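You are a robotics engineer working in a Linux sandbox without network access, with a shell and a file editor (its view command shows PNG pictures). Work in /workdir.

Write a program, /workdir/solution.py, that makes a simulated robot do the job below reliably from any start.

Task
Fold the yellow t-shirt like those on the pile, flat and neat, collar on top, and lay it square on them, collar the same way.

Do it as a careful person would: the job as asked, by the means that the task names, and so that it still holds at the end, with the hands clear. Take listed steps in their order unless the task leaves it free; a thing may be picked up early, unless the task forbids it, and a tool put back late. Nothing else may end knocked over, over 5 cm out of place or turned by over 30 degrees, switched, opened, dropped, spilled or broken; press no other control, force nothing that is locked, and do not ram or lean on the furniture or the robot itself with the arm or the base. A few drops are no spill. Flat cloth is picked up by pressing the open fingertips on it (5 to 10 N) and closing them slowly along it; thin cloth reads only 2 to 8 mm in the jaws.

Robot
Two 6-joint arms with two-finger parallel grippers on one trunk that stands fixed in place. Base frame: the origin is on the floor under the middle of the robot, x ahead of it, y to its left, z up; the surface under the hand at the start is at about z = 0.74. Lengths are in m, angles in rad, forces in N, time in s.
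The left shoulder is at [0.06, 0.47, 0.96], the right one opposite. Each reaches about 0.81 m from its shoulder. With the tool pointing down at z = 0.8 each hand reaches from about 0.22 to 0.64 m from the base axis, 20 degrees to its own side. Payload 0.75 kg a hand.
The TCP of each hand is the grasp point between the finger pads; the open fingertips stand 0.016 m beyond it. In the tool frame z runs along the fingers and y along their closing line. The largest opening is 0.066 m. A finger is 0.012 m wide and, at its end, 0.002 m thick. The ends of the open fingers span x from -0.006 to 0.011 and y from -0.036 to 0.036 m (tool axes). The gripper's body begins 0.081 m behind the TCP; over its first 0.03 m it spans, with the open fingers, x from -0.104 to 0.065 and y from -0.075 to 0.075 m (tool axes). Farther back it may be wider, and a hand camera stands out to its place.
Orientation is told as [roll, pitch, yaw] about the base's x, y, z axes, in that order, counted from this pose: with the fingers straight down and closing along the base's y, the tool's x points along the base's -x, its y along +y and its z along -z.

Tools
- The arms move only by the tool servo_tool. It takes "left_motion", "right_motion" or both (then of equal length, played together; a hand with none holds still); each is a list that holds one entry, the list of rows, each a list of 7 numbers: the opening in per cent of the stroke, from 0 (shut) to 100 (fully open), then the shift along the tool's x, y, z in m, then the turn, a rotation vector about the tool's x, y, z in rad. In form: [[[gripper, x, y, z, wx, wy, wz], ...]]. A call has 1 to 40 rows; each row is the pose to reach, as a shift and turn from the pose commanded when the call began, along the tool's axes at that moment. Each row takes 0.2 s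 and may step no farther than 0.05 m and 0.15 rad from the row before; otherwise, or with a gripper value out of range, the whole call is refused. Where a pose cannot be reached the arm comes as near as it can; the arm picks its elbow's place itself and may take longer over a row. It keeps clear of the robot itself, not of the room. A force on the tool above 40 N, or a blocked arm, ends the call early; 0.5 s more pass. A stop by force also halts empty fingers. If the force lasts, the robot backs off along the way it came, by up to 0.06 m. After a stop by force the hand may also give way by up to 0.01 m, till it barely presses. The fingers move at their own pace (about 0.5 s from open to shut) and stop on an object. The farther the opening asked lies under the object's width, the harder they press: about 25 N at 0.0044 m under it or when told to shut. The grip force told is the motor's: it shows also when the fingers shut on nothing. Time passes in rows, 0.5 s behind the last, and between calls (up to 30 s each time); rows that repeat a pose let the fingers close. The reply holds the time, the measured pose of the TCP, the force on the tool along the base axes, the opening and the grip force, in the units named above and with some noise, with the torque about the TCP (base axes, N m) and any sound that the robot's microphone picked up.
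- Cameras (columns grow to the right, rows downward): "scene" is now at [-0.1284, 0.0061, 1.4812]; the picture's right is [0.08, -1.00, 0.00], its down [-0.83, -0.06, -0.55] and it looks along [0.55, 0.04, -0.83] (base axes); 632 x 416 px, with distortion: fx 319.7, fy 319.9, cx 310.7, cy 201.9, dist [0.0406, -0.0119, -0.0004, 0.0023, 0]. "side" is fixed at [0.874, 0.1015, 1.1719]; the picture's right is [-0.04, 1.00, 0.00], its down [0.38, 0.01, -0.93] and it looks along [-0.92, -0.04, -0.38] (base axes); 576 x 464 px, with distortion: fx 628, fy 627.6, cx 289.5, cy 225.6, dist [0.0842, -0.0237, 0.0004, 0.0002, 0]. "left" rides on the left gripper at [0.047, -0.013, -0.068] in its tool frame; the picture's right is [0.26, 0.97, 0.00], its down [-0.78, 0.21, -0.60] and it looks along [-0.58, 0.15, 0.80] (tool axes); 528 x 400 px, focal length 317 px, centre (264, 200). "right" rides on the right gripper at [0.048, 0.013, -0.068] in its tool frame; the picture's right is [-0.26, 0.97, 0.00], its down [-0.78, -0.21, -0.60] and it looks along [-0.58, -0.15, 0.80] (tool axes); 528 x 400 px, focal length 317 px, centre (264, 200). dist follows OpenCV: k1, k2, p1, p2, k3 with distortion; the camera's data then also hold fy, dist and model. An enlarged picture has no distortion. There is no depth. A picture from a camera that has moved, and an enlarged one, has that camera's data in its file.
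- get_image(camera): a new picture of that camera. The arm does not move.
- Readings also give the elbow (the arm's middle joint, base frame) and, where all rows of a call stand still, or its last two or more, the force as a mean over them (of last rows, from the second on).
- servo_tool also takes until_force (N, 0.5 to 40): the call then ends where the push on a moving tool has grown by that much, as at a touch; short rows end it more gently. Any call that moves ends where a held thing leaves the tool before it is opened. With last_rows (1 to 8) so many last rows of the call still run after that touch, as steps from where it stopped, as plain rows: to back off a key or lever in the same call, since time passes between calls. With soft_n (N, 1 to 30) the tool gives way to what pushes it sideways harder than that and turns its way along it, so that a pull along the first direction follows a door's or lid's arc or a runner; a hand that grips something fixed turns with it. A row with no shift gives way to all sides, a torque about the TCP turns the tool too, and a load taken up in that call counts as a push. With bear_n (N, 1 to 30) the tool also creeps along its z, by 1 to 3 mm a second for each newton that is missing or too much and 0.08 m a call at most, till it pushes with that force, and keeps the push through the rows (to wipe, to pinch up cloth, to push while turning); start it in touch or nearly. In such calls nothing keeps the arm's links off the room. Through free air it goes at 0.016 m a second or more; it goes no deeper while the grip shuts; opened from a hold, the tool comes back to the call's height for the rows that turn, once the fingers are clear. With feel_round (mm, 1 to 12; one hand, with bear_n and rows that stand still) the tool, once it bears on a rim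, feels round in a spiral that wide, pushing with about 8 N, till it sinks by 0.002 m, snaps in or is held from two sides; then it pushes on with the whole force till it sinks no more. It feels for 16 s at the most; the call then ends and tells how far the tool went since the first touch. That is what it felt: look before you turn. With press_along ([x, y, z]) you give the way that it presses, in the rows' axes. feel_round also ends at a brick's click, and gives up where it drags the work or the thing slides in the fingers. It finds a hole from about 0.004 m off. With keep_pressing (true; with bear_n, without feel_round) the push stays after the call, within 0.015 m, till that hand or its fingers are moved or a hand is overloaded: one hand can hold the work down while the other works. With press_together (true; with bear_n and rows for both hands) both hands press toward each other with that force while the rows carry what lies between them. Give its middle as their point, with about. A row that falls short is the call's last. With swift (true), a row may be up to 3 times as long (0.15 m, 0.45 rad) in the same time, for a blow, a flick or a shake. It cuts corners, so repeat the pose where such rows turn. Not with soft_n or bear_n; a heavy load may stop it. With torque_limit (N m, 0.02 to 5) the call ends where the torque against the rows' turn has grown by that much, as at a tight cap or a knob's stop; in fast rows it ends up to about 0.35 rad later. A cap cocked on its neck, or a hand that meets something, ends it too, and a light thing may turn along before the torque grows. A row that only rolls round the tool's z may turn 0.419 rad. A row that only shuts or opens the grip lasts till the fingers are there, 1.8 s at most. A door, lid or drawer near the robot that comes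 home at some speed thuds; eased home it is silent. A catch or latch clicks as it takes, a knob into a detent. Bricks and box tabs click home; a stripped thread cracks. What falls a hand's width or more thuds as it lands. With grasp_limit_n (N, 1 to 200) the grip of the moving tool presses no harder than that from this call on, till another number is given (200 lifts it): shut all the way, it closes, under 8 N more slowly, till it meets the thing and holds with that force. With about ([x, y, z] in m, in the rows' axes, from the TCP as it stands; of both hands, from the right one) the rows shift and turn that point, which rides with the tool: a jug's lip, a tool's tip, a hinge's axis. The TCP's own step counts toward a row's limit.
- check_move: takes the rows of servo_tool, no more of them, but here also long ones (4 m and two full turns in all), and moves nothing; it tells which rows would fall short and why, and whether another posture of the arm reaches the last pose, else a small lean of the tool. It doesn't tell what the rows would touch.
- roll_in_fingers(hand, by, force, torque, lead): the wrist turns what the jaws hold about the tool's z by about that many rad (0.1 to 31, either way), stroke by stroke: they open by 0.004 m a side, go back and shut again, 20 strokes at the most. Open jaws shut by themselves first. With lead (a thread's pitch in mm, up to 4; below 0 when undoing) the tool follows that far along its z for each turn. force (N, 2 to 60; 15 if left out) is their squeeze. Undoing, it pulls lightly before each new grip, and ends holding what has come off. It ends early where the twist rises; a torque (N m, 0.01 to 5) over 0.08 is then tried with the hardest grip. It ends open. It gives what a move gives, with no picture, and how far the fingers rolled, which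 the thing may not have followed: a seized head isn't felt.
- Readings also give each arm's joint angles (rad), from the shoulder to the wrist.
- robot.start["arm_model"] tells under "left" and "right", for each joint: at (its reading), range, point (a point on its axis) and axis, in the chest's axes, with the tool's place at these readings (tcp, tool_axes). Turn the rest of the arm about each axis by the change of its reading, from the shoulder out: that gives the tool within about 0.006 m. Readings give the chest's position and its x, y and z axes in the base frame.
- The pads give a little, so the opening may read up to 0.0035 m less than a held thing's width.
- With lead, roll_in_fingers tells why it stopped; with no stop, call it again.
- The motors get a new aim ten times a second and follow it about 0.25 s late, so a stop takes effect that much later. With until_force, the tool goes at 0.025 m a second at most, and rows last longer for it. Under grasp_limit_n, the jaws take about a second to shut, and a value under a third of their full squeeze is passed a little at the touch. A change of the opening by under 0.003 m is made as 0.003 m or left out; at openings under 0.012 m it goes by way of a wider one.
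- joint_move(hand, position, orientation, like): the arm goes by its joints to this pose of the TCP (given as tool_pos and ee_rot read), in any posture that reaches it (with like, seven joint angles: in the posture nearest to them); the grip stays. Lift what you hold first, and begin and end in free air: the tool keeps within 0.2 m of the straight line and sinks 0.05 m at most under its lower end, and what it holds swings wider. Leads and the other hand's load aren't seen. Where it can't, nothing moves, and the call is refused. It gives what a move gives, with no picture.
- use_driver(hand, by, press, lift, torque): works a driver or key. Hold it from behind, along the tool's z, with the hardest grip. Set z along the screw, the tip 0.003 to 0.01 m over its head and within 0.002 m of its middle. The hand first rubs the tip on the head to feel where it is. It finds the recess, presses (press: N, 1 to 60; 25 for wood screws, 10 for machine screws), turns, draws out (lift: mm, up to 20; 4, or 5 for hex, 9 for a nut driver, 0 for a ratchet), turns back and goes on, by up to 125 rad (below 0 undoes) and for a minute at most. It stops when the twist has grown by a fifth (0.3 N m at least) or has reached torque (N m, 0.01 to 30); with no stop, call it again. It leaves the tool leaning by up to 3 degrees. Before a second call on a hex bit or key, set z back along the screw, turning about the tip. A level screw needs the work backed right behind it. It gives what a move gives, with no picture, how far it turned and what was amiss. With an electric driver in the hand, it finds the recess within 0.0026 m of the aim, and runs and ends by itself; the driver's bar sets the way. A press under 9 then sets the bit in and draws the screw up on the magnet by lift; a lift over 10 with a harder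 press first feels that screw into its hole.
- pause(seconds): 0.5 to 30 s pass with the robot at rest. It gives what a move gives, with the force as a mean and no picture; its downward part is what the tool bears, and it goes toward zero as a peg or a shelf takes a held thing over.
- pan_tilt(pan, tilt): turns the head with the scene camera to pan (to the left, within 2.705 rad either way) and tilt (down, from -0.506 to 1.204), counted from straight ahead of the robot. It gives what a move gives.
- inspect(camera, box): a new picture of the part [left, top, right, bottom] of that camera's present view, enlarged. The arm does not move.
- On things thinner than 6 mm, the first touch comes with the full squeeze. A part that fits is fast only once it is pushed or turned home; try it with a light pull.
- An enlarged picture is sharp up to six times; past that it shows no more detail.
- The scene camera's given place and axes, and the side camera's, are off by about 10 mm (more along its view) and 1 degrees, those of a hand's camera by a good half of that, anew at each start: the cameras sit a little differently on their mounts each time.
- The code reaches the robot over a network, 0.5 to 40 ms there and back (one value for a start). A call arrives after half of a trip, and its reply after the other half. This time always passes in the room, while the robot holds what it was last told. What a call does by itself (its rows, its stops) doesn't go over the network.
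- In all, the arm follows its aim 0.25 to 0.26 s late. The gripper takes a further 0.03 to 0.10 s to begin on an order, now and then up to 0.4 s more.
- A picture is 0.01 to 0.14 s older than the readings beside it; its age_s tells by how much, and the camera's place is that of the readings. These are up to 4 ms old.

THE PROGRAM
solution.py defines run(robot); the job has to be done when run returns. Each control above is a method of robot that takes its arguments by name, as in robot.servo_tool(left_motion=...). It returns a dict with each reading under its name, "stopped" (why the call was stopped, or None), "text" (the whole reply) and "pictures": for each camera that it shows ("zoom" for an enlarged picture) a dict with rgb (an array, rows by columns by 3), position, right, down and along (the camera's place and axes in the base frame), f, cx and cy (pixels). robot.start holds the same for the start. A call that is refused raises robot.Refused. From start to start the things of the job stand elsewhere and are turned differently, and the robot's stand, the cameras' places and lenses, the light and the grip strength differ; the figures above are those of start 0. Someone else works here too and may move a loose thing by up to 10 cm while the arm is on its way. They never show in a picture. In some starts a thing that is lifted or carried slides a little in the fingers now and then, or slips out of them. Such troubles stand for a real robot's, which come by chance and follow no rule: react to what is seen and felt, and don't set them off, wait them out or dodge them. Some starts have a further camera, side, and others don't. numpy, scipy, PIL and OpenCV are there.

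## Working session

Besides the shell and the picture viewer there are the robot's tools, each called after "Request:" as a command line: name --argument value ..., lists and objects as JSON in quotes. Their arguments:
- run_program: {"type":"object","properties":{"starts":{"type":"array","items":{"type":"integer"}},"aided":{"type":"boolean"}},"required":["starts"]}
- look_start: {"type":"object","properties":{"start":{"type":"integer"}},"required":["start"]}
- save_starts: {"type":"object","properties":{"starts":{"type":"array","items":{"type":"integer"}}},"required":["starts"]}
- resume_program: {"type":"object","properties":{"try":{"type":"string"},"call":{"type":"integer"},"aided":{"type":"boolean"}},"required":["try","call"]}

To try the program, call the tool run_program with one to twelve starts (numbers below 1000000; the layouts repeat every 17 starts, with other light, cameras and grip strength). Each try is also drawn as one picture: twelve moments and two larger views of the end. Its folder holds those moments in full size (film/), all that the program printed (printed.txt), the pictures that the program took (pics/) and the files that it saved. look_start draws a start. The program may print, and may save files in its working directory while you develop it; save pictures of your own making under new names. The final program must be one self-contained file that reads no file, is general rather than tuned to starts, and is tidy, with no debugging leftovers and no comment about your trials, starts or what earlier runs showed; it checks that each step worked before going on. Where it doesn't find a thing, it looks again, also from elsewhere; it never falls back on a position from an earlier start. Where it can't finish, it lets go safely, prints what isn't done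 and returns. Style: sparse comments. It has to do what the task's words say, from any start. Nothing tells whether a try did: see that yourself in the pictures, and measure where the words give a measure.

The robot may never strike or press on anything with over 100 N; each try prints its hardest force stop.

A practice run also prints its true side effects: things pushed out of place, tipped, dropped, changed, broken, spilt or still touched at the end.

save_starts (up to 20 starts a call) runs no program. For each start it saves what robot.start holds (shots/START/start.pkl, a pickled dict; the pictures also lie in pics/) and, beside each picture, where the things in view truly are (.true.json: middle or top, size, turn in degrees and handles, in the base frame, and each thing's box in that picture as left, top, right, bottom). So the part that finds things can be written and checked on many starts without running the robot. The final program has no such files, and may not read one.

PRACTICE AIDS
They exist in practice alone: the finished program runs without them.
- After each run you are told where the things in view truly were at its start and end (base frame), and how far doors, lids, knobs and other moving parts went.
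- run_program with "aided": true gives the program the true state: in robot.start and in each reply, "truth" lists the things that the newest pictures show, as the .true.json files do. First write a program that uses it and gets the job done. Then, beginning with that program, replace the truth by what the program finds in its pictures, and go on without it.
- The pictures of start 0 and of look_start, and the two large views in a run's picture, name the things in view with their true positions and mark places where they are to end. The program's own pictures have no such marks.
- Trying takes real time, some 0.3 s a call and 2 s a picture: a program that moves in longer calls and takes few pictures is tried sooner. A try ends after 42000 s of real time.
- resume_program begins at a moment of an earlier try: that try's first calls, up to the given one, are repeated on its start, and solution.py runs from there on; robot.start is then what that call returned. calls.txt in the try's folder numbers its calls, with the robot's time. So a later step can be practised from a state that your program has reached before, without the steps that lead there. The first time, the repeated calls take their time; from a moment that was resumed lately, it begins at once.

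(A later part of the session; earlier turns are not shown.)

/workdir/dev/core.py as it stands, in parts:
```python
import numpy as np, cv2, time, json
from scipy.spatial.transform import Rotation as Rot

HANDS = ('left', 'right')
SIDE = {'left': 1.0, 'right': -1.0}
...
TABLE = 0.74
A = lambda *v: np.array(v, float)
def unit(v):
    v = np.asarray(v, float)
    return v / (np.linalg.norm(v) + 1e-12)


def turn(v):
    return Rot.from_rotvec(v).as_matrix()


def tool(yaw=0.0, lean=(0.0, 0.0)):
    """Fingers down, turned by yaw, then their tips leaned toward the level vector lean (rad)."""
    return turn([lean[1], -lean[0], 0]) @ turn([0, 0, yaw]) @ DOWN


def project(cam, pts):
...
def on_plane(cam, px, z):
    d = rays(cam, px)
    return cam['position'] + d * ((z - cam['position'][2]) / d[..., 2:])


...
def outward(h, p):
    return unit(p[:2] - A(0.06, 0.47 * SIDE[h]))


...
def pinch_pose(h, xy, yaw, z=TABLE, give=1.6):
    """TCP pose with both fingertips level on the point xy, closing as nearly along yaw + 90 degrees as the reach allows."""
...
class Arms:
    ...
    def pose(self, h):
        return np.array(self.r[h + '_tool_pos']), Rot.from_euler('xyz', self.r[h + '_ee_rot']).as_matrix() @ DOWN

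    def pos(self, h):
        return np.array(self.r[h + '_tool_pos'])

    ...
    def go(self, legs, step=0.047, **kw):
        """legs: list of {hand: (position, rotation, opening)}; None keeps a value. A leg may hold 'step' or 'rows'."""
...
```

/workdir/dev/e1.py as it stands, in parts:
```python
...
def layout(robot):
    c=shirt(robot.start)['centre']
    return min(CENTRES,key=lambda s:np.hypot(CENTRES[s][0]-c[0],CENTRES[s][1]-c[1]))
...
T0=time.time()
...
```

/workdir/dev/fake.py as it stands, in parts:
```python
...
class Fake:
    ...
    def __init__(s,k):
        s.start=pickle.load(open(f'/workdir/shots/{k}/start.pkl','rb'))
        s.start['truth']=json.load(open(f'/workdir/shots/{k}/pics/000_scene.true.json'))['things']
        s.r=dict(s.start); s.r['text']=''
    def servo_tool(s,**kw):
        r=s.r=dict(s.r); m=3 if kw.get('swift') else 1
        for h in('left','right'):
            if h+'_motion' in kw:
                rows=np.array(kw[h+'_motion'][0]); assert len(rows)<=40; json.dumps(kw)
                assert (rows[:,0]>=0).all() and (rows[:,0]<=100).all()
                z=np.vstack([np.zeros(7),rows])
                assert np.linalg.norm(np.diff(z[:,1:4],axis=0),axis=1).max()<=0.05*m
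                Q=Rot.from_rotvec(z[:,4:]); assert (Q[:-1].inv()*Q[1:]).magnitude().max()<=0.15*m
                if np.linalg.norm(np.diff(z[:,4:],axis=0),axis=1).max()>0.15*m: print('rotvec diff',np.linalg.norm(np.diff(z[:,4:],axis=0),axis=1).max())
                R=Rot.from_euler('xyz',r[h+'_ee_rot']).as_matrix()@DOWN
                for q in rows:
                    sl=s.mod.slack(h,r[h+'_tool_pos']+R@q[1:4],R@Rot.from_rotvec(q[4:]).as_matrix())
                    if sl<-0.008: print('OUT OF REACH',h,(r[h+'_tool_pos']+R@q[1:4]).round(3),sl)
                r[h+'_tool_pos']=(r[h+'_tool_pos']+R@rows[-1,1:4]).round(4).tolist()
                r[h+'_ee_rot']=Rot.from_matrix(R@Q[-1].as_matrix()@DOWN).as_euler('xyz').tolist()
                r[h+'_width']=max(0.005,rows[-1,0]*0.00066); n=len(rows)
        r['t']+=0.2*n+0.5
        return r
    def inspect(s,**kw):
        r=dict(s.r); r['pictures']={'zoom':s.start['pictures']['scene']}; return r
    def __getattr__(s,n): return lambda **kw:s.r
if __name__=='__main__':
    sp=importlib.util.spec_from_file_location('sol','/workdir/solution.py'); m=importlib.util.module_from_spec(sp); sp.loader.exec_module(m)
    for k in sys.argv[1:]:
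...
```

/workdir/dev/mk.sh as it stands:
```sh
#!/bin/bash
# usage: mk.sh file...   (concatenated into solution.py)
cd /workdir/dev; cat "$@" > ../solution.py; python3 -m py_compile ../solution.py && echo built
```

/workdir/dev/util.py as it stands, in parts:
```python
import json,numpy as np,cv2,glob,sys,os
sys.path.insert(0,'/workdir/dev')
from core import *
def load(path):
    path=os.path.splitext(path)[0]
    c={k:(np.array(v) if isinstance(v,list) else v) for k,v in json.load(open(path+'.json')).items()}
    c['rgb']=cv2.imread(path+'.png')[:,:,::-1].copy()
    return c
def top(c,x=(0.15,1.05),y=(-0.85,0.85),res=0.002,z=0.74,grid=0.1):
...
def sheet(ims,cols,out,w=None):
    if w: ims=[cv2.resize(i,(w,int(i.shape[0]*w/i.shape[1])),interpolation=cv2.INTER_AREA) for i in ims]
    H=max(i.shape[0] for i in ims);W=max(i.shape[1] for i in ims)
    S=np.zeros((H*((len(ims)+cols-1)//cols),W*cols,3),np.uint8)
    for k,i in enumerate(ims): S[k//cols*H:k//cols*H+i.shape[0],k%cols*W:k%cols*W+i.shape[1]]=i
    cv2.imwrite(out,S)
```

View /workdir/dev/s.png

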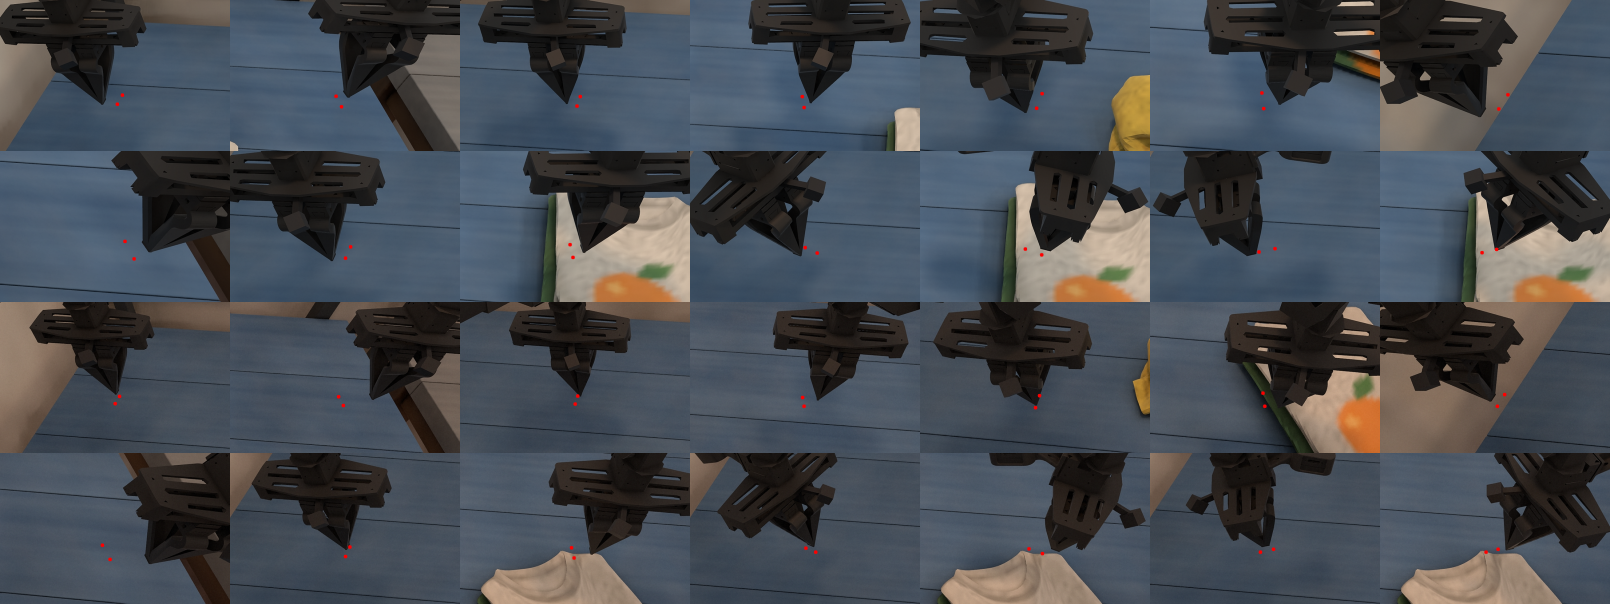

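```bash
cd /workdir; grep -A2 stopped runs/005_start6/log.txt | cut -c1-150; cd dev; cat > cal_test.py <<'E'
from util import *
import pickle
from scipy.optimize import least_squares
def find_tip(cam,p,R):
    im=cv2.GaussianBlur(cam['rgb'].astype(np.float32),(0,0),1.0)
    tip=p+0.016*R[:,2]
    u=project(cam,tip); d=unit(u-project(cam,p-0.03*R[:,2]))
    scale=cam['f']/((tip-cam['position'])@cam['along'])
    v=im.max(2)
    bg=np.percentile(v,60); 
    dark=(v<0.62*bg).astype(np.uint8)
    dark=cv2.morphologyEx(dark,cv2.MORPH_OPEN,cv2.getStructuringElement(cv2.MORPH_ELLIPSE,(5,5)))
    n,lab=cv2.connectedComponents(dark)
    b=project(cam,p-0.09*R[:,2]).astype(int)
    win=lab[max(b[1]-30,0):b[1]+30,max(b[0]-60,0):b[0]+60]
    if not (win>0).any(): return None
    k=np.bincount(win[win>0]).argmax()
    q=np.argwhere(lab==k)[:,::-1].astype(float)
    s=q@d
    e=q[s>s.max()-2].mean(0)
    cs=np.array([p+R@[x,y,0.016] for x in(-0.006,0.011) for y in(-0.002,0.002)])
    t=project(cam,cs)@d
    m=cs[t>t.max()-3].mean(0)
    if np.linalg.norm(e-project(cam,m))>0.05*scale: return None
    return m,e
def corrected(cam,x):
    c=dict(cam); Q=turn(x[3:6])
    c['position']=cam['position']+x[:3]
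    for k in('right','down','along'): c[k]=Q@cam[k]
    return c
for k in (0,14,9,6):
    rec=pickle.load(open(f'../runs/005_start{k}/cal.pkl','rb'))
    obs=[(h,z,*find_tip(z,p,R)) for h,p,R,z in rec if find_tip(z,p,R)]
    def res(x,full=False):
        out=[]
        for h,z,m,e in obs:
            out.append((on_plane(corrected(z,x),e,m[2])-m)[:2]-(x[6:8] if h=='left' else x[8:10]))
        if full: return np.array(out)
        return np.r_[np.ravel(out)/0.002,x[:3]/0.012,x[3:6]/0.02,x[6:]/0.003]
    x=least_squares(res,np.zeros(10),loss='soft_l1').x
    print(k,len(obs),(x*1000).round(0)); print((res(x,True)*1000).round().astype(int).tolist())
    c=load(sorted(glob.glob(f'../runs/005_start{k}/pics/*zoom.png'))[1])
    T=json.load(open(f'../shots/{k}/pics/000_scene.true.json'))['things'][1]
    for cc in (c,corrected(c,x)):
        im=top(cc,x=(0.2,0.75),y=(-0.75,-0.1),res=0.001,z=0.780,grid=0).astype(int)
        m=((im[...,2]>im[...,0]+10)&(im[...,2]>110)).astype(np.uint8)
        cn=max(cv2.findContours(m,0,1)[0],key=cv2.contourArea); (cx,cy),sz,an=cv2.minAreaRect(cn)
        print('   pile',round(0.75-cy*.001,3),round(-0.1-cx*.001,3),np.round(sz),round(an,1),T['centre'],T['yaw'])
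E
python3 cal_test.py
```

```text
low t=25.0 real=95 stopped in row 3 (left hand): the force on the tool passed its limit at 40 N (the readings are from after the stop); the commanded 
     l [0.311, 0.5757, 0.8162] err [0 0 0] rerr 0.00 F [0.2, 0.4, -4.9] w 0.0395 0.0
     r [0.271, -0.6925, 0.8133] err [0 0 0] rerr 0.00 F [-0.5, 0.3, -3.5] w 0.0397 0.2
--
shut t=27.3 real=102 stopped in row 3 (left hand): the force on the tool passed its limit at 40 N (the readings are from after the stop); the commande
     l [0.3151, 0.5767, 0.7814] err [0 0 0] rerr 0.00 F [-0.1, -0.4, -5.5] w 0.0 0.0
     r [0.2719, -0.7002, 0.7796] err [0 0 0] rerr 0.00 F [2.3, -2.5, -4.1] w 0.0 16.0
0 14 [  9.  10.  -7.  -4.   5. -21.  -0.   4.  -0. -13.]
[[1, -1], [1, 0], [2, -2], [-1, 2], [-1, 1], [2, -2], [1, -1], [2, 2], [-1, 0], [0, 0], [0, 1], [-5, -5], [-4, 5], [-1, -1]]
   pile 0.502 -0.401 [183. 226.] 10.7 [0.507, -0.398, 0.771] -103.0
   pile 0.491 -0.402 [180. 222.] 11.5 [0.507, -0.398, 0.771] -103.0
14 14 [  8.   0.  -5. -10.   7.   1.   0.   3.  -0.  -3.]
[[0, 0], [-37, -15], [3, -1], [0, 2], [4, -1], [1, -1], [0, -1], [4, 4], [0, 1], [0, 1], [-2, 1], [-4, -4], [-4, 4], [0, 0]]
   pile 0.399 -0.252 [221. 177.] 55.7 [0.407, -0.255, 0.771] -57.0
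   pile 0.397 -0.256 [218. 176.] 55.1 [0.407, -0.255, 0.771] -57.0
9 12 [ 18.   3. -27.   5.   4.   8.   0.  -0.  -1.   0.]
[[2, 0], [0, -2], [0, 2], [-1, 0], [2, -1], [1, -1], [1, 0], [1, 1], [-2, 1], [-5, -5], [-4, 5], [-1, 0]]
   pile 0.382 -0.318 [230. 188.] 64.4 [0.387, -0.295, 0.771] -65.0
   pile 0.378 -0.294 [220. 179.] 63.9 [0.387, -0.295, 0.771] -65.0
6 14 [  7.  10. -11.   8.  -2.   7.  -0.   0.  -0.  -1.]
[[1, -2], [1, 0], [1, -3], [0, 2], [4, 0], [1, 0], [-1, 1], [1, 1], [1, 0], [0, 0], [-2, 1], [-5, -4], [-3, 4], [-1, -1]]
   pile 0.384 -0.407 [181. 224.] 22.6 [0.399, -0.386, 0.771] -114.0
   pile 0.386 -0.38 [178. 220.] 22.6 [0.399, -0.386, 0.771] -114.0
```

```bash
cd /workdir/dev; python3 - <<'E'
s=open('cal_test.py').read()
s=s.replace("    m=cs[t>t.max()-3].mean(0)\n","    m=p+R@[TX,0,TZ]\n").replace("for k in (0,14,9,6):","for TX,TZ,k in [(tx,tz,k) for tx,tz in((0.0,0.016),(0.003,0.016),(0.006,0.016)) for k in (0,14,9,6)]:")
s=s.replace("print((res(x,True)*1000).round().astype(int).tolist())","print('   ',np.median(np.abs(res(x,True)))*1000,(res(x,True)*1000).round().astype(int).tolist()[-4:])").replace("for cc in (c,corrected(c,x)):","for cc in (corrected(c,x),):")
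open('cal_test.py','w').write(s)
E
python3 cal_test.py | paste - - - | cut -c1-230
python3 -c "
from util import *
import pickle
for s in range(17):
    c=pickle.load(open(f'../shots/{s}/start.pkl','rb'))['pictures']['scene']
    im=top(c,x=(0.1,1.1),y=(-1,1),res=0.004,grid=0).astype(int)
    m=(im[...,0]>im[...,2]*1.12+3).astype(np.uint8)
    m=cv2.morphologyEx(m,cv2.MORPH_OPEN,np.ones((5,5)))
    r,q=np.nonzero(m); print(s,'x %.3f %.3f y %.3f %.3f'%(1.1-r.max()*.004,1.1-r.min()*.004,1-q.max()*.004,1-q.min()*.004), np.median(im[m>0],0))
"
```

```text
0 14 [ 18.  11.  -8.  -3.   4. -19.  -1.   4.   0.  -8.]	    1.1796234850592542 [[4, -6], [5, -1], [5, 1], [2, 6]]	   pile 0.501 -0.4 [180. 223.] 11.5 [0.507, -0.398, 0.771] -103.0
14 14 [ 15.   1.  -3. -10.   7.  -1.   1.   1.  -1.  -1.]	    1.324680889126749 [[3, -7], [5, -1], [5, 0], [3, 7]]	   pile 0.405 -0.257 [219. 176.] 55.3 [0.407, -0.255, 0.771] -57.0
9 12 [ 25.   2. -26.   5.   3.   9.  -0.  -2.  -0.   2.]	    1.0460207642107857 [[3, -6], [4, -1], [5, 1], [2, 8]]	   pile 0.387 -0.294 [220. 179.] 64.0 [0.387, -0.295, 0.771] -65.0
6 14 [ 14.   7. -10.  10.  -4.  10.  -0.  -1.  -0.   1.]	    0.9009841729574304 [[3, -7], [5, 0], [6, 1], [3, 6]]	   pile 0.396 -0.38 [178. 220.] 22.6 [0.399, -0.386, 0.771] -114.0
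0 14 [ 15.  11.  -8.  -3.   4. -19.  -1.   3.  -0.  -7.]	    1.0663401854387349 [[2, -3], [3, 1], [4, -1], [1, 3]]	   pile 0.498 -0.399 [180. 222.] 11.5 [0.507, -0.398, 0.771] -103.0
14 14 [ 11.   2.  -3. -10.   7.  -1.   1.   1.  -1.  -1.]	    1.5438321894822868 [[1, -4], [4, 2], [4, -2], [2, 3]]	   pile 0.403 -0.257 [219. 176.] 55.0 [0.407, -0.255, 0.771] -57.0
9 12 [ 22.   3. -26.   5.   3.   9.  -0.  -2.  -0.   2.]	    0.9484870546213012 [[1, -3], [2, 1], [3, -1], [1, 4]]	   pile 0.384 -0.295 [220. 179.] 63.9 [0.387, -0.295, 0.771] -65.0
6 14 [ 11.   7. -10.  10.  -3.  10.  -0.  -2.  -0.   1.]	    0.9890245898902705 [[1, -4], [4, 2], [4, -2], [1, 3]]	   pile 0.393 -0.38 [178. 220.] 22.6 [0.399, -0.386, 0.771] -114.0
0 14 [ 13.  11.  -8.  -3.   5. -20.  -0.   4.  -0.  -8.]	    0.8786538423563447 [[0, 0], [2, 4], [2, -4], [-1, 0]]	   pile 0.495 -0.399 [180. 222.] 11.7 [0.507, -0.398, 0.771] -103.0
14 14 [  9.   2.  -3. -11.   7.  -1.   1.   1.  -1.  -1.]	    1.1055133653595346 [[0, -1], [2, 4], [2, -5], [0, 1]]	   pile 0.4 -0.257 [219. 176.] 55.1 [0.407, -0.255, 0.771] -57.0
9 12 [ 19.   3. -26.   5.   3.   8.  -0.  -2.  -1.   2.]	    0.5351833793731018 [[0, -1], [1, 4], [2, -4], [0, 1]]	   pile 0.382 -0.295 [220. 179.] 63.9 [0.387, -0.295, 0.771] -65.0
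6 14 [ 9.  7. -9. 10. -3.  9.  0. -2. -1.  1.]	    0.6288753818528368 [[0, -1], [2, 5], [3, -5], [0, 1]]	   pile 0.39 -0.381 [178. 221.] 22.1 [0.399, -0.386, 0.771] -114.0
0 x 0.208 0.912 y -0.744 0.696 [130. 108.  88.]
1 x 0.104 0.868 y -0.788 0.640 [127. 109.  88.]
2 x 0.192 0.832 y -0.788 0.540 [130. 111.  91.]
3 x 0.216 0.880 y -0.608 0.612 [111.  94.  75.]
4 x 0.232 0.944 y -0.712 0.560 [148. 123.  96.]
5 x 0.152 0.924 y -0.796 0.628 [127. 105.  86.]
6 x 0.132 0.904 y -0.864 0.552 [155. 128. 106.]
7 x 0.176 0.932 y -0.848 0.544 [129. 112.  91.]
8 x 0.144 0.912 y -0.824 0.584 [125. 107.  87.]
9 x 0.236 0.940 y -0.624 0.676 [101.  88.  78.]
10 x 0.224 0.984 y -0.764 0.648 [139. 122. 101.]
11 x 0.224 0.948 y -0.788 0.596 [123.  98.  78.]
12 x 0.256 0.980 y -0.704 0.568 [103.  89.  70.]
13 x 0.204 0.884 y -0.772 0.632 [148. 120.  98.]
14 x 0.220 0.848 y -0.568 0.684 [113.  87.  70.]
15 x 0.104 0.872 y -0.700 0.688 [124. 100.  82.]
16 x 0.220 0.972 y -0.760 0.668 [127. 111.  92.]
```

```bash
cd /workdir; cat > dev/see.py <<'E'


RES, X_TOP, Y_LEFT, ROWS, COLS = 0.002, 0.95, 0.75, 400, 760


def to_xy(px):
    px = np.asarray(px, float)
    return np.stack([X_TOP - px[..., 1] * RES, Y_LEFT - px[..., 0] * RES], -1)


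def to_px(xy):
    xy = np.asarray(xy, float)
    return np.stack([(Y_LEFT - xy[..., 1]) / RES, (X_TOP - xy[..., 0]) / RES], -1)


def lift(xy, z):
    xy = np.asarray(xy, float)
    return np.concatenate([xy[..., :2], np.full(xy.shape[:-1] + (1,), float(z))], -1)


GRID = to_xy(np.stack(np.meshgrid(np.arange(COLS), np.arange(ROWS)), -1))


def disc(r):
    return cv2.getStructuringElement(cv2.MORPH_ELLIPSE, (2 * r + 1, 2 * r + 1))


def top_view(cam, z):
    uv = project(cam, lift(GRID, z)).astype(np.float32)
    return cv2.remap(cam['rgb'], uv[..., 0], uv[..., 1], cv2.INTER_LINEAR).astype(np.float32)


def colours(im):
    """Masks of what is warm-coloured, yellow, orange and green in a picture."""
    r, g, b = np.moveaxis(cv2.GaussianBlur(im, (0, 0), 0.8) + 1, -1, 0)
    chroma = 3 * ((r + g) / 2 - b) / (r + g + b)
    lit = r + g + b > 70
    warm = lit & (chroma > 0.33)
    return warm, warm & (chroma > 0.5) & (g > 0.68 * r) & (g < 0.98 * r), warm & (g < 0.66 * r), warm & (g > 1.03 * r)


def biggest(mask, weight=None):
    n, lab = cv2.connectedComponents(mask.astype(np.uint8))
    score = np.bincount(lab.ravel(), (mask if weight is None else weight & mask).ravel(), n)
    return (lab == score.argmax()) & mask


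def filled(mask, most=1500):
    n, lab, stats, _ = cv2.connectedComponentsWithStats((~mask).astype(np.uint8), connectivity=4)
    return mask | (stats[:, 4] < most)[lab]


def outline(mask):
    return to_xy(max(cv2.findContours(mask.astype(np.uint8), cv2.RETR_EXTERNAL, cv2.CHAIN_APPROX_NONE)[0], key=len)[:, 0])


def sample(img, xy):
    q = np.round(to_px(xy)).astype(int)
    return img[np.clip(q[..., 1], 0, ROWS - 1), np.clip(q[..., 0], 0, COLS - 1)]


def fingertip(cam, p, R):
    """Pixel of the shut fingers' tip, seen against a lighter ground."""
    v = cv2.GaussianBlur(cam['rgb'].astype(np.float32), (0, 0), 1.0).max(2)
    dark = cv2.morphologyEx((v < 0.62 * np.percentile(v, 60)).astype(np.uint8), cv2.MORPH_OPEN, disc(2))
    lab = cv2.connectedComponents(dark)[1]
    u, w = project(cam, p - 0.09 * R[:, 2]).astype(int)
    near = lab[max(w - 30, 0):max(w + 30, 1), max(u - 60, 0):max(u + 60, 1)]
    if not near.any():
        return None
    q = np.argwhere(lab == np.bincount(near[near > 0]).argmax())[:, ::-1].astype(float)
    s = q @ unit(project(cam, p) - project(cam, p - 0.05 * R[:, 2]))
    return q[s > s.max() - 2].mean(0)


class View:
    """The table seen from above, with the yellow shirt picked out."""

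    def __init__(self, im, table):
        self.im = im
        warm, self.yellow, self.orange, self.green = colours(im)
        near = cv2.morphologyEx((self.yellow & table).astype(np.uint8), cv2.MORPH_OPEN, disc(2))
        near = cv2.morphologyEx(near, cv2.MORPH_CLOSE, disc(30)) | cv2.dilate(near, disc(3))
        cloth = warm & table & ((near > 0) | ~self.green)
        self.mask = filled(biggest(cv2.morphologyEx(cloth.astype(np.uint8), cv2.MORPH_OPEN, disc(1)) > 0, self.yellow))
        self.area = self.mask.sum() * RES ** 2
        if self.area > 0.004:
            self.points = GRID[self.mask]
            self.centre = self.points.mean(0)
            self.edge = outline(self.mask)
            self.depth = cv2.distanceTransform(self.mask.astype(np.uint8), cv2.DIST_L2, 5) * RES

    def hold_near(self, xy, inset=0.014):
        """The nearest point that lies at least inset inside the outline."""
        inner = GRID[self.depth >= min(inset, self.depth.max())]
        return inner[np.linalg.norm(inner - xy, axis=1).argmin()]

    def tips(self):
        """Corners of the outline as (sharpness, point, outward direction), sharpest first."""
        cover = cv2.filter2D(self.mask.astype(np.float32), -1, disc(20) / np.float32(disc(20).sum()))
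        sharp = 0.5 - sample(cover, self.edge)
        out = []
        for i in np.argsort(-sharp):
            p = self.edge[i]
            if sharp[i] < 0.07:
                break
            if all(np.linalg.norm(p - q[1]) > 0.035 for q in out):
                out.append((sharp[i], p, unit(p - self.points[np.linalg.norm(self.points - p, axis=1) < 0.04].mean(0))))
        return out


class Eyes:
    def __init__(self, robot):
        self.robot = robot
        self.fix = np.zeros(10)
        robot.pan_tilt(pan=0.0, tilt=0.87)
        self.wide = robot.get_image(camera='scene')['pictures']['scene']
        self.table = np.ones((ROWS, COLS), bool)

    def fixed(self, cam, fix=None):
        fix = self.fix if fix is None else fix
        return {**cam, 'position': cam['position'] + fix[:3], **{k: turn(fix[3:6]) @ cam[k] for k in ('right', 'down', 'along')}}

    def offset(self, h):
        return self.fix[6:8] if h == 'left' else self.fix[8:10]

    def whole(self):
        self.wide = self.robot.get_image(camera='scene')['pictures']['scene']
        return self.fixed(self.wide)

    def zoom(self, pts, margin=12):
        """Enlarged picture that takes in these points of space."""
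        uv = project(self.fixed(self.wide), pts)
        h, w = self.wide['rgb'].shape[:2]
        lo, hi = np.maximum(uv.min(0) - margin, 0), np.minimum(uv.max(0) + margin, (w, h))
        return self.robot.inspect(camera='scene', box=[int(v) for v in (*lo, *hi)])['pictures']['zoom']

    def find_table(self):
        im = top_view(self.whole(), TABLE)
        ground = np.median(im[(GRID[..., 0] > 0.3) & (GRID[..., 0] < 0.8) & (abs(GRID[..., 1]) < 0.5)], 0)
        like = np.linalg.norm(im / (im.sum(2, keepdims=True) + 1) - ground / ground.sum(), axis=2) < 0.045
        like = biggest(cv2.morphologyEx((like & (im.sum(2) > 0.5 * ground.sum())).astype(np.uint8), cv2.MORPH_OPEN, disc(5)) > 0)
        hull = cv2.convexHull(cv2.findNonZero(like.astype(np.uint8)))
        self.table = cv2.dilate(cv2.fillConvexPoly(np.zeros((ROWS, COLS), np.uint8), hull, 1), disc(3)) > 0
        band = like & (GRID[..., 0] > 0.3) & (GRID[..., 0] < 0.7)
        self.left_edge = float(np.median([GRID[r, band[r], 1].max() for r in np.nonzero(band.any(1))[0]]))

    def calibrate(self, seen):
        """Fits the camera's mounting error and each hand's offset to sightings (hand, picture, tip, pixel)."""
        def misfit(x):
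            d = [(on_plane(self.fixed(cam, x), px, tip[2]) - tip)[:2] - (x[6:8] if h == 'left' else x[8:10]) for h, cam, tip, px in seen]
            return np.r_[np.ravel(d) / 0.002, x[:3] / 0.012, x[3:6] / 0.02, x[6:] / 0.003]
        self.fix = least_squares(misfit, np.zeros(10), loss='soft_l1', x_scale=0.01).x
        return np.linalg.norm(misfit(self.fix)[:-10].reshape(-1, 2), axis=1) * 0.002

    def shirt(self, z=TABLE + 0.006):
        view = View(top_view(self.whole(), z), self.table)
        if view.area > 0.004:
            view = View(top_view(self.fixed(self.zoom(lift(view.edge, z), 16)), z), self.table)
        return view
E
sed -i 's/^from scipy.spatial.transform import Rotation as Rot/from scipy.optimize import least_squares\nfrom scipy.spatial.transform import Rotation as Rot/' dev/core.py
cat > dev/act.py <<'E'


UP = A(0, 0, 1)
PARK = {'left': A(0.29, 0.42, 1.08), 'right': A(0.29, -0.5, 1.08)}


def heading(v):
    return np.arctan2(v[1], v[0])


def way(angle):
    return A(np.cos(angle), np.sin(angle))


def wrap(angle):
    return (angle + np.pi) % (2 * np.pi) - np.pi


class Job:
    def __init__(self, robot):
        self.robot = robot
        self.arms = Arms(robot)
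        self.yaw = {h: 0.0 for h in HANDS}
        self.park(0)
        self.eyes = Eyes(robot)

    def park(self, opening=None, hands=HANDS):
        a = self.arms
        rise = {h: (lift(a.cmd[h][0], max(a.cmd[h][0][2], 0.9)),) for h in hands}
        a.go([rise, {h: (PARK[h], tool(), opening) for h in hands}], step=0.11, swift=True)

    def calibrate(self):
        a, eyes, seen = self.arms, self.eyes, []
        for x, y in ((0.3, 0.36), (0.58, 0.4), (0.57, 0.2), (0.33, 0.1)):
            a.go({h: (A(x, SIDE[h] * y - (0.1 if h == 'right' else 0), 0.875), tool(), 0) for h in HANDS}, step=0.08, swift=True)
            a.go({h: (a.cmd[h][0] - 0.015 * UP,) for h in HANDS})
            for h in HANDS:
                p, R = a.pose(h)
                cam = eyes.zoom([p + A(0, 0.1, -0.05), p + A(0, -0.1, -0.05), p + 0.12 * UP])
                px, tip = fingertip(cam, p, R), p + R @ A(0.003, 0, 0.016)
                if px is not None and np.linalg.norm(on_plane(cam, px, tip[2]) - tip) < 0.06:
                    seen.append((h, cam, tip, px))
        log('calibration', (eyes.calibrate(seen) * 1000).round(1), (eyes.fix * 1000).round())
        self.park(60)
        eyes.find_table()
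        log('left edge', eyes.left_edge)

    def pinch(self, holds, opening=60, press=8.0, z=TABLE, hover=0.045):
        """holds: hand -> (point, yaw). Presses the open fingertips on the cloth there and shuts them."""
        a = self.arms
        poses = {h: pinch_pose(h, xy - self.eyes.offset(h), yaw, z)[:2] for h, (xy, yaw) in holds.items()}
        a.go([{h: (p + 0.13 * UP, R, opening) for h, (p, R) in poses.items()},
              {**{h: (p + hover * UP,) for h, (p, R) in poses.items()}, 'step': 0.045}], step=0.09, swift=True)
        sink, aim = {}, {}
        for h, (p, R) in poses.items():
            self.yaw[h] = heading([R[1, 1], -R[0, 1]])
            lag = a.pos(h) - a.cmd[h][0]
            sink[h] = press * np.linalg.norm(p[:2] - A(0.06, 0.47 * SIDE[h])) ** 2 / 300
            aim[h] = p - lag + 0.003 * UP
            poses[h] = (p, R, lag)
        a.go({**{h: (aim[h] - 0.5 * sink[h] * UP,) for h in poses}, 'step': 0.025})
        st(a, 'down', poses)
        depth = {h: max(min(a.pos(h)[2], p[2] + 0.03), p[2]) for h, (p, R, lag) in poses.items()}
        a.go([{h: (lift(a.cmd[h][0], depth[h] - poses[h][2][2] - sink[h] - 0.001),) for h in poses},
              {h: (None, None, 0) for h in poses}, {h: (lift(a.cmd[h][0], depth[h] + 0.05),) for h in poses}])
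        st(a, 'shut', poses)
        return {h: a.r[h + '_width'] > 0.0006 for h in poses}

    def let_go(self, hands, opening=60):
        a = self.arms
        a.go([{h: (None, None, opening) for h in hands}, {h: (a.cmd[h][0] + 0.045 * UP,) for h in hands}])
        self.park(hands=hands)

    def trail(self, start, end, length):
        """Way down for a hanging cloth of this length, so that it lies out taut from start toward end."""
        return [lift(start + s * (end - start), TABLE + 0.035 + h * (length - 0.035))
                for s, h in ((0.36, 0.8), (0.68, 0.5), (0.9, 0.2), (1.0, 0.0))]

    def hang_and_drag(self, h):
        a = self.arms
        start, end = A(0.35, -0.08), A(0.52, min(0.46, self.eyes.left_edge - 0.1))
        R = tool(self.yaw[h])
        legs = [{h: (lift(start + A(0.02, 0.06), 1.2), R), 'step': 0.08}, {h: (lift(start, 1.31), R), 'step': 0.06}, {h: (None,), 'rows': 2}]
        a.go(legs, swift=True)
        st(a, 'hang', [h])
        shot(self, 'hang')
        a.go([{h: (p, R)} for p in self.trail(start, end, 0.52)], step=0.07, swift=True)
        st(a, 'dragged', [h])

    def pair(self, mid, z, span, turned=0.0):
        across = way(turned + np.pi / 2)
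        return {h: (lift(mid + SIDE[h] * span / 2 * across, z), tool(self.yaw[h] + turned)) for h in HANDS}

    def stretch(self, mid, z, limit=0.56):
        a = self.arms
        line = (a.cmd['left'][0] - a.cmd['right'][0])[:2]
        span = np.linalg.norm(line)
        for h in HANDS:
            home = heading(outward(h, mid + A(0, SIDE[h] * 0.2)))
            self.yaw[h] = home + np.clip(wrap(self.yaw[h] - heading(line) + np.pi / 2 - home), -2.0, 2.0)
        a.go(self.pair(mid, z, span), step=0.07, swift=True)
        while True:
            got = np.linalg.norm((a.pos('left') - a.pos('right'))[:2])
            log('   span %.3f got %.3f' % (span, got), a.r['left_force'], a.r['right_force'])
            if span - got > 0.02 or span >= limit:
                return got
            span = min(span + 0.04, limit)
            a.go(self.pair(mid, z, span))
E
cat >> dev/e1.py <<'E'
import pickle,sys,builtins
LOG=open('log.txt','w',buffering=1)
def log(*a): builtins.print(*a,file=LOG)
_st,_tr=st,tr
def _redir(f):
    def g(*a,**k):
        so=sys.stdout; sys.stdout=LOG
        try: return f(*a,**k)
        finally: sys.stdout=so
    return g
st,tr=_redir(_st),_redir(_tr)
N=[0]
def shot(job,tag):
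    r=job.robot.get_image(camera='scene'); tr(r); N[0]+=1
    cv2.imwrite('v%02d_%s.jpg'%(N[0],tag),r['pictures']['scene']['rgb'][:,:,::-1])
def keep(job,view,tag,marks=()):
    N[0]+=1; name='v%02d_%s'%(N[0],tag)
    T=tr(job.robot.check_move(left_motion=[[[50,0,0,0,0,0,0]]]))
    cv2.imwrite(name+'_raw.png',view.im[:,:,::-1].astype(np.uint8))
    json.dump({'truth':T,'marks':[list(map(float,m)) for m in marks],'fix':job.eyes.fix.tolist()},open(name+'.json','w'))
    log(name,'area %.4f'%view.area)
    return T
E
sed -i "/^print('clock'/d" dev/e1.py
cat > dev/x.py <<'E'


def can(h, xy):
    return pinch_pose(h, xy, 0.0)[2]

def two(job, view, P, Q, tag):
    ends = sorted([P, Q], key=lambda p: -p[1])
    holds = {}
    for h, p in zip(HANDS, ends):
        q = view.hold_near(p)
        d = unit(p - view.points[np.linalg.norm(view.points - p, axis=1) < 0.05].mean(0))
        holds[h] = (q, heading(d))
        log('hold', h, q, 'slack', can(h, q))
    keep(job, view, tag, [v[0] for v in holds.values()])
    if min(can(h, holds[h][0]) for h in HANDS) < -0.005 or np.linalg.norm(P - Q) < 0.17:
        log('pair out of reach'); return False
    ok = job.pinch(holds)
    if not all(ok.values()):
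        log('missed', ok); job.let_go(HANDS); return False
    return True

def lay(job, fling, drop):
    a = job.arms
    y = 0.14
    z = TABLE + drop + 0.06
    span = job.stretch(A(0.36 if fling else 0.55, y), z) + 0.008
    st(a, 'stretched'); shot(job, 'held')
    if fling:
        legs = [{**job.pair(A(0.6, y), z, span), 'rows': 2, 'step': 0.145}, {**job.pair(A(0.56, y), z - 0.11, span), 'step': 0.145},
                {**job.pair(A(0.47, y), z - 0.22, span), 'step': 0.145}, {**job.pair(A(0.37, y), 0.84, span), 'step': 0.1},
                {**job.pair(A(0.29, y), 0.785, span), 'step': 0.05}]
        a.go(legs, swift=True)
    else:
        legs = [job.pair(A(0.64, y), z - 0.04, span)] + [job.pair(p[:2], p[2], span) for p in job.trail(A(0.64, y), A(0.28, y), drop)]
        a.go(legs, step=0.06, swift=True)
    st(a, 'laid')
    ends = [a.pos(h)[:2] for h in HANDS]
    job.let_go(HANDS)
    return ends

def run(robot):
    k = layout(robot); log('layout', k)
    job = Job(robot); job.calibrate(); a = job.arms
    view = job.eyes.shirt()
    tips = [t for t in view.tips() if can('left', view.hold_near(t[1])) >= 0]
    log('tips', [(round(t[0], 2), t[1].round(3)) for t in tips])
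    _, p, d = tips[k % 3]
    for n in range(3):
        q = view.hold_near(p); keep(job, view, 'one', [q])
        if job.pinch({'left': (q, heading(d))}, hover=0.08 if n == 0 else 0.045)['left']:
            job.hang_and_drag('left')
        end = a.pos('left')[:2]
        job.let_go(['left'])
        view = job.eyes.shirt()
        far = np.linalg.norm(view.edge - end, axis=1)
        p = view.edge[far.argmax()]; d = unit(p - end)
        far = np.linalg.norm(view.edge - p, axis=1); p2 = view.edge[far.argmax()]
        log('length', far.max())
        if far.max() > 0.45: break
    fling = k % 2
    if not two(job, view, p, p2, 'ends'): return
    ends = lay(job, fling, 0.33)
    view = job.eyes.shirt()
    apex = view.edge[(view.edge @ A(1, 0)).argmax()]
    right = view.edge[(view.edge @ unit(A(-0.5, -1))).argmax()]
    left = view.edge[(view.edge @ unit(A(-0.5, 1))).argmax()]
    if not two(job, view, apex, right if apex[1] > right[1] + 0.06 else left, 'apex'): return
    lay(job, fling, 0.42)
    view = job.eyes.shirt()
    T = keep(job, view, 'open')
    C = np.array(T['own_corners'])[:, :2]
    best = None
    for i, j, pref in ((0, 1, 0), (2, 3, 1), (0, 3, 2), (1, 2, 2), (0, 2, 2), (1, 3, 2)):
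        if pref == 2 and np.linalg.norm(C[i] - C[j]) > 0.42: continue
        L, R = sorted([C[i], C[j]], key=lambda p: -p[1])
        if min(can('left', L), can('right', R)) >= 0 and np.linalg.norm(L - R) > 0.17:
            s = (pref - k // 2) % 3
            if best is None or s < best[0]: best = (s, L, R, i, j)
    log('canonical', best)
    if best and time.time() - T0 < 2400 and two(job, view, best[1], best[2], 'canon'):
        lay(job, fling, 0.42)
        keep(job, job.eyes.shirt(), 'end')
E
dev/mk.sh core.py e1.py see.py act.py x.py
cd dev; python3 - <<'E'
import sys,pickle,os
sys.path.insert(0,'/workdir'); os.chdir('/tmp')
import solution as S, numpy as np, cv2
from util import sheet
class R:
    def __init__(s,k): s.p=pickle.load(open(f'/workdir/shots/{k}/start.pkl','rb'))
    def __getattr__(s,n): return lambda **k:s.p
ims=[]
for k in range(17):
    e=S.Eyes(R(k)); e.find_table(); v=S.View(S.top_view(e.whole(),0.746),e.table)
    im=v.im[:,:,::-1].astype(np.uint8).copy()
    cv2.drawContours(im,cv2.findContours(e.table.astype(np.uint8),0,1)[0],-1,(0,255,0),2)
    cv2.polylines(im,[S.to_px(v.edge).astype(int)],1,(0,0,255),1)
    for i,t in enumerate(v.tips()): cv2.putText(im,str(i),tuple(S.to_px(t[1]).astype(int)),0,.6,(255,255,255),2)
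    print(k,round(e.left_edge,3),round(v.area,4),end='; '); ims.append(im)
sheet(ims[:12],3,'/workdir/dev/s.png',w=500)
E
```

```text
builtTraceback (most recent call last):
  File "<stdin>", line 4, in <module>
ModuleNotFoundError: No module named 'util'
```

View /workdir/dev/s.png

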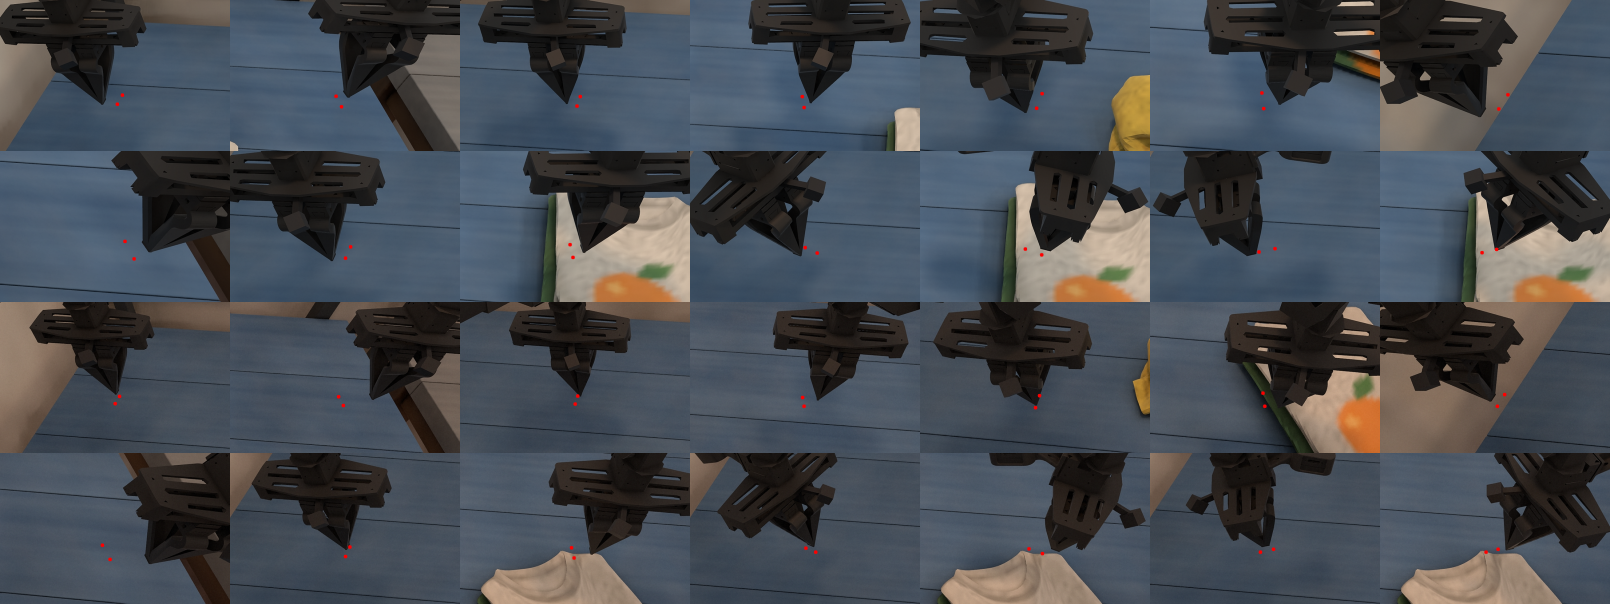

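```bash
cd /workdir/dev; cat > ik.py <<'E'
import numpy as np
def ik(h,p,R):
    """base yaw, upper-arm elevation, forearm elevation, forearm roll, wrist pitch, wrist roll"""
    w=p-0.2*R[:,2]-np.array([0.06,0.47*(1 if h=='left' else -1),0.96])
    az=np.arctan2(w[1],w[0]); r=np.hypot(w[0],w[1]); d=min(np.linalg.norm(w),0.6057); el=np.arctan2(w[2],r)
    a=np.arccos((0.3058**2+d*d-0.09)/(2*0.3058*d)); b=np.arccos((0.09+d*d-0.3058**2)/(0.6*d))
    up,fo=el+a,el-b
    e=np.array([np.cos(az),np.sin(az),0]); s=np.array([-np.sin(az),np.cos(az),0]); Z=np.array([0,0,1.])
    f=e*np.cos(fo)+Z*np.sin(fo); n=np.cross(s,f)
    z=R[:,2]; pitch=np.arccos(np.clip(z@f,-1,1)); roll=np.arctan2(z@s,z@n)
    ax=np.cross(f,z); ax/=np.linalg.norm(ax)+1e-12
    spin=np.arctan2(np.cross(ax,R[:,1])@z,ax@R[:,1])
    return np.array([az,up,fo,roll,pitch,spin])
E
python3 - <<'E'
s=open('fake.py').read()
s=s.replace("                    if sl<-0.008:","""                    P=r[h+'_tool_pos']+R@q[1:4]; M=R@Rot.from_rotvec(q[4:]).as_matrix(); j=ik(h,P,M); j0=s.j.get(h,j); s.j[h]=j
                    if j[4]<0.25 or j[4]>2.15 or abs(j[5])>2.95 or abs(j[3])>2.5 or np.abs(j-j0).max()>0.62: print('JOINT',h,P.round(3),j.round(2),np.abs(j-j0).max().round(2))
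                    low=min((P+M@np.array([x,y,-0.075]))[2] for x in(-0.104,0.075) for y in(-0.075,0.075) if abs(x)<1) if 0 else min((P+M@np.array(c))[2] for c in([0.075,0.03,-0.06],[0.075,-0.03,-0.06],[-0.104,0.03,-0.081],[-0.104,-0.03,-0.081],[0.02,0.075,-0.081],[0.02,-0.075,-0.081],[-0.04,0.075,-0.081],[-0.04,-0.075,-0.081]))
                    if low<0.742: print('LOW',h,P.round(3),low.round(3))
                    if sl<-0.008:""").replace("s.r=dict(s.start);","s.j={}; s.r=dict(s.start);").replace("DOWN=np","sys.path.insert(0,'/workdir/dev')\nfrom ik import ik\nDOWN=np",1)
s=s.replace("if __name__=='__main__':","if __name__=='__main__':\n    import os; os.makedirs('/tmp/fake',exist_ok=True); os.chdir('/tmp/fake')")
open('fake.py','w').write(s)
E
python3 - <<'E'
import sys,pickle,os
sys.path[:0]=['/workdir','/workdir/dev']; os.chdir('/tmp')
import solution as S, numpy as np, cv2
from util import sheet
class R:
    def __init__(s,k): s.p=pickle.load(open(f'/workdir/shots/{k}/start.pkl','rb'))
    def __getattr__(s,n): return lambda **k:s.p
ims=[]
for k in range(17):
    e=S.Eyes(R(k)); e.find_table(); v=S.View(S.top_view(e.whole(),0.746),e.table)
    im=v.im[:,:,::-1].astype(np.uint8).copy()
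    cv2.drawContours(im,cv2.findContours(e.table.astype(np.uint8),0,1)[0],-1,(0,255,0),2)
    cv2.polylines(im,[S.to_px(v.edge).astype(int)],1,(0,0,255),1)
    for i,t in enumerate(v.tips()): cv2.putText(im,str(i),tuple(S.to_px(t[1]).astype(int)),0,.6,(255,255,255),2)
    print(k,round(e.left_edge,3),round(v.area,4),end='; '); ims.append(im)
sheet(ims[:12],3,'/workdir/dev/s.png',w=450)
from fake import Fake
for k in (0,1):
    f=Fake(k); f.mod=S; j=S.Job(f); j.eyes.find_table(); A=S.A
    j.pinch({'left':(A(0.4,0.05),0.3)}); j.hang_and_drag('left'); j.let_go(['left'])
    j.pinch({'left':(A(0.5,0.4),0.3),'right':(A(0.35,-0.03),0.3)}); S.lay(j,k,0.42); print(f.r['t'])
    j.pinch({'left':(A(0.62,0.15),0.3),'right':(A(0.3,-0.08),0.3)}); S.lay(j,k,0.33); print(f.r['t'])
E
```

```text
0 0.692 0.0352; 1 0.638 0.035; 2 0.538 0.0305; 3 0.612 0.0319; 4 0.552 0.0329; 5 0.618 0.0336; 6 0.548 0.0329; 7 0.54 0.0336; 8 0.584 0.0332; 9 0.68 0.0389; 10 0.64 0.0332; 11 0.594 0.0324; 12 0.562 0.0364; 13 0.624 0.0328; 14 0.684 0.0334; 15 0.686 0.0333; 16 0.666 0.0356; 27.4
42.20000000000001
26.999999999999996
41.60000000000001
```

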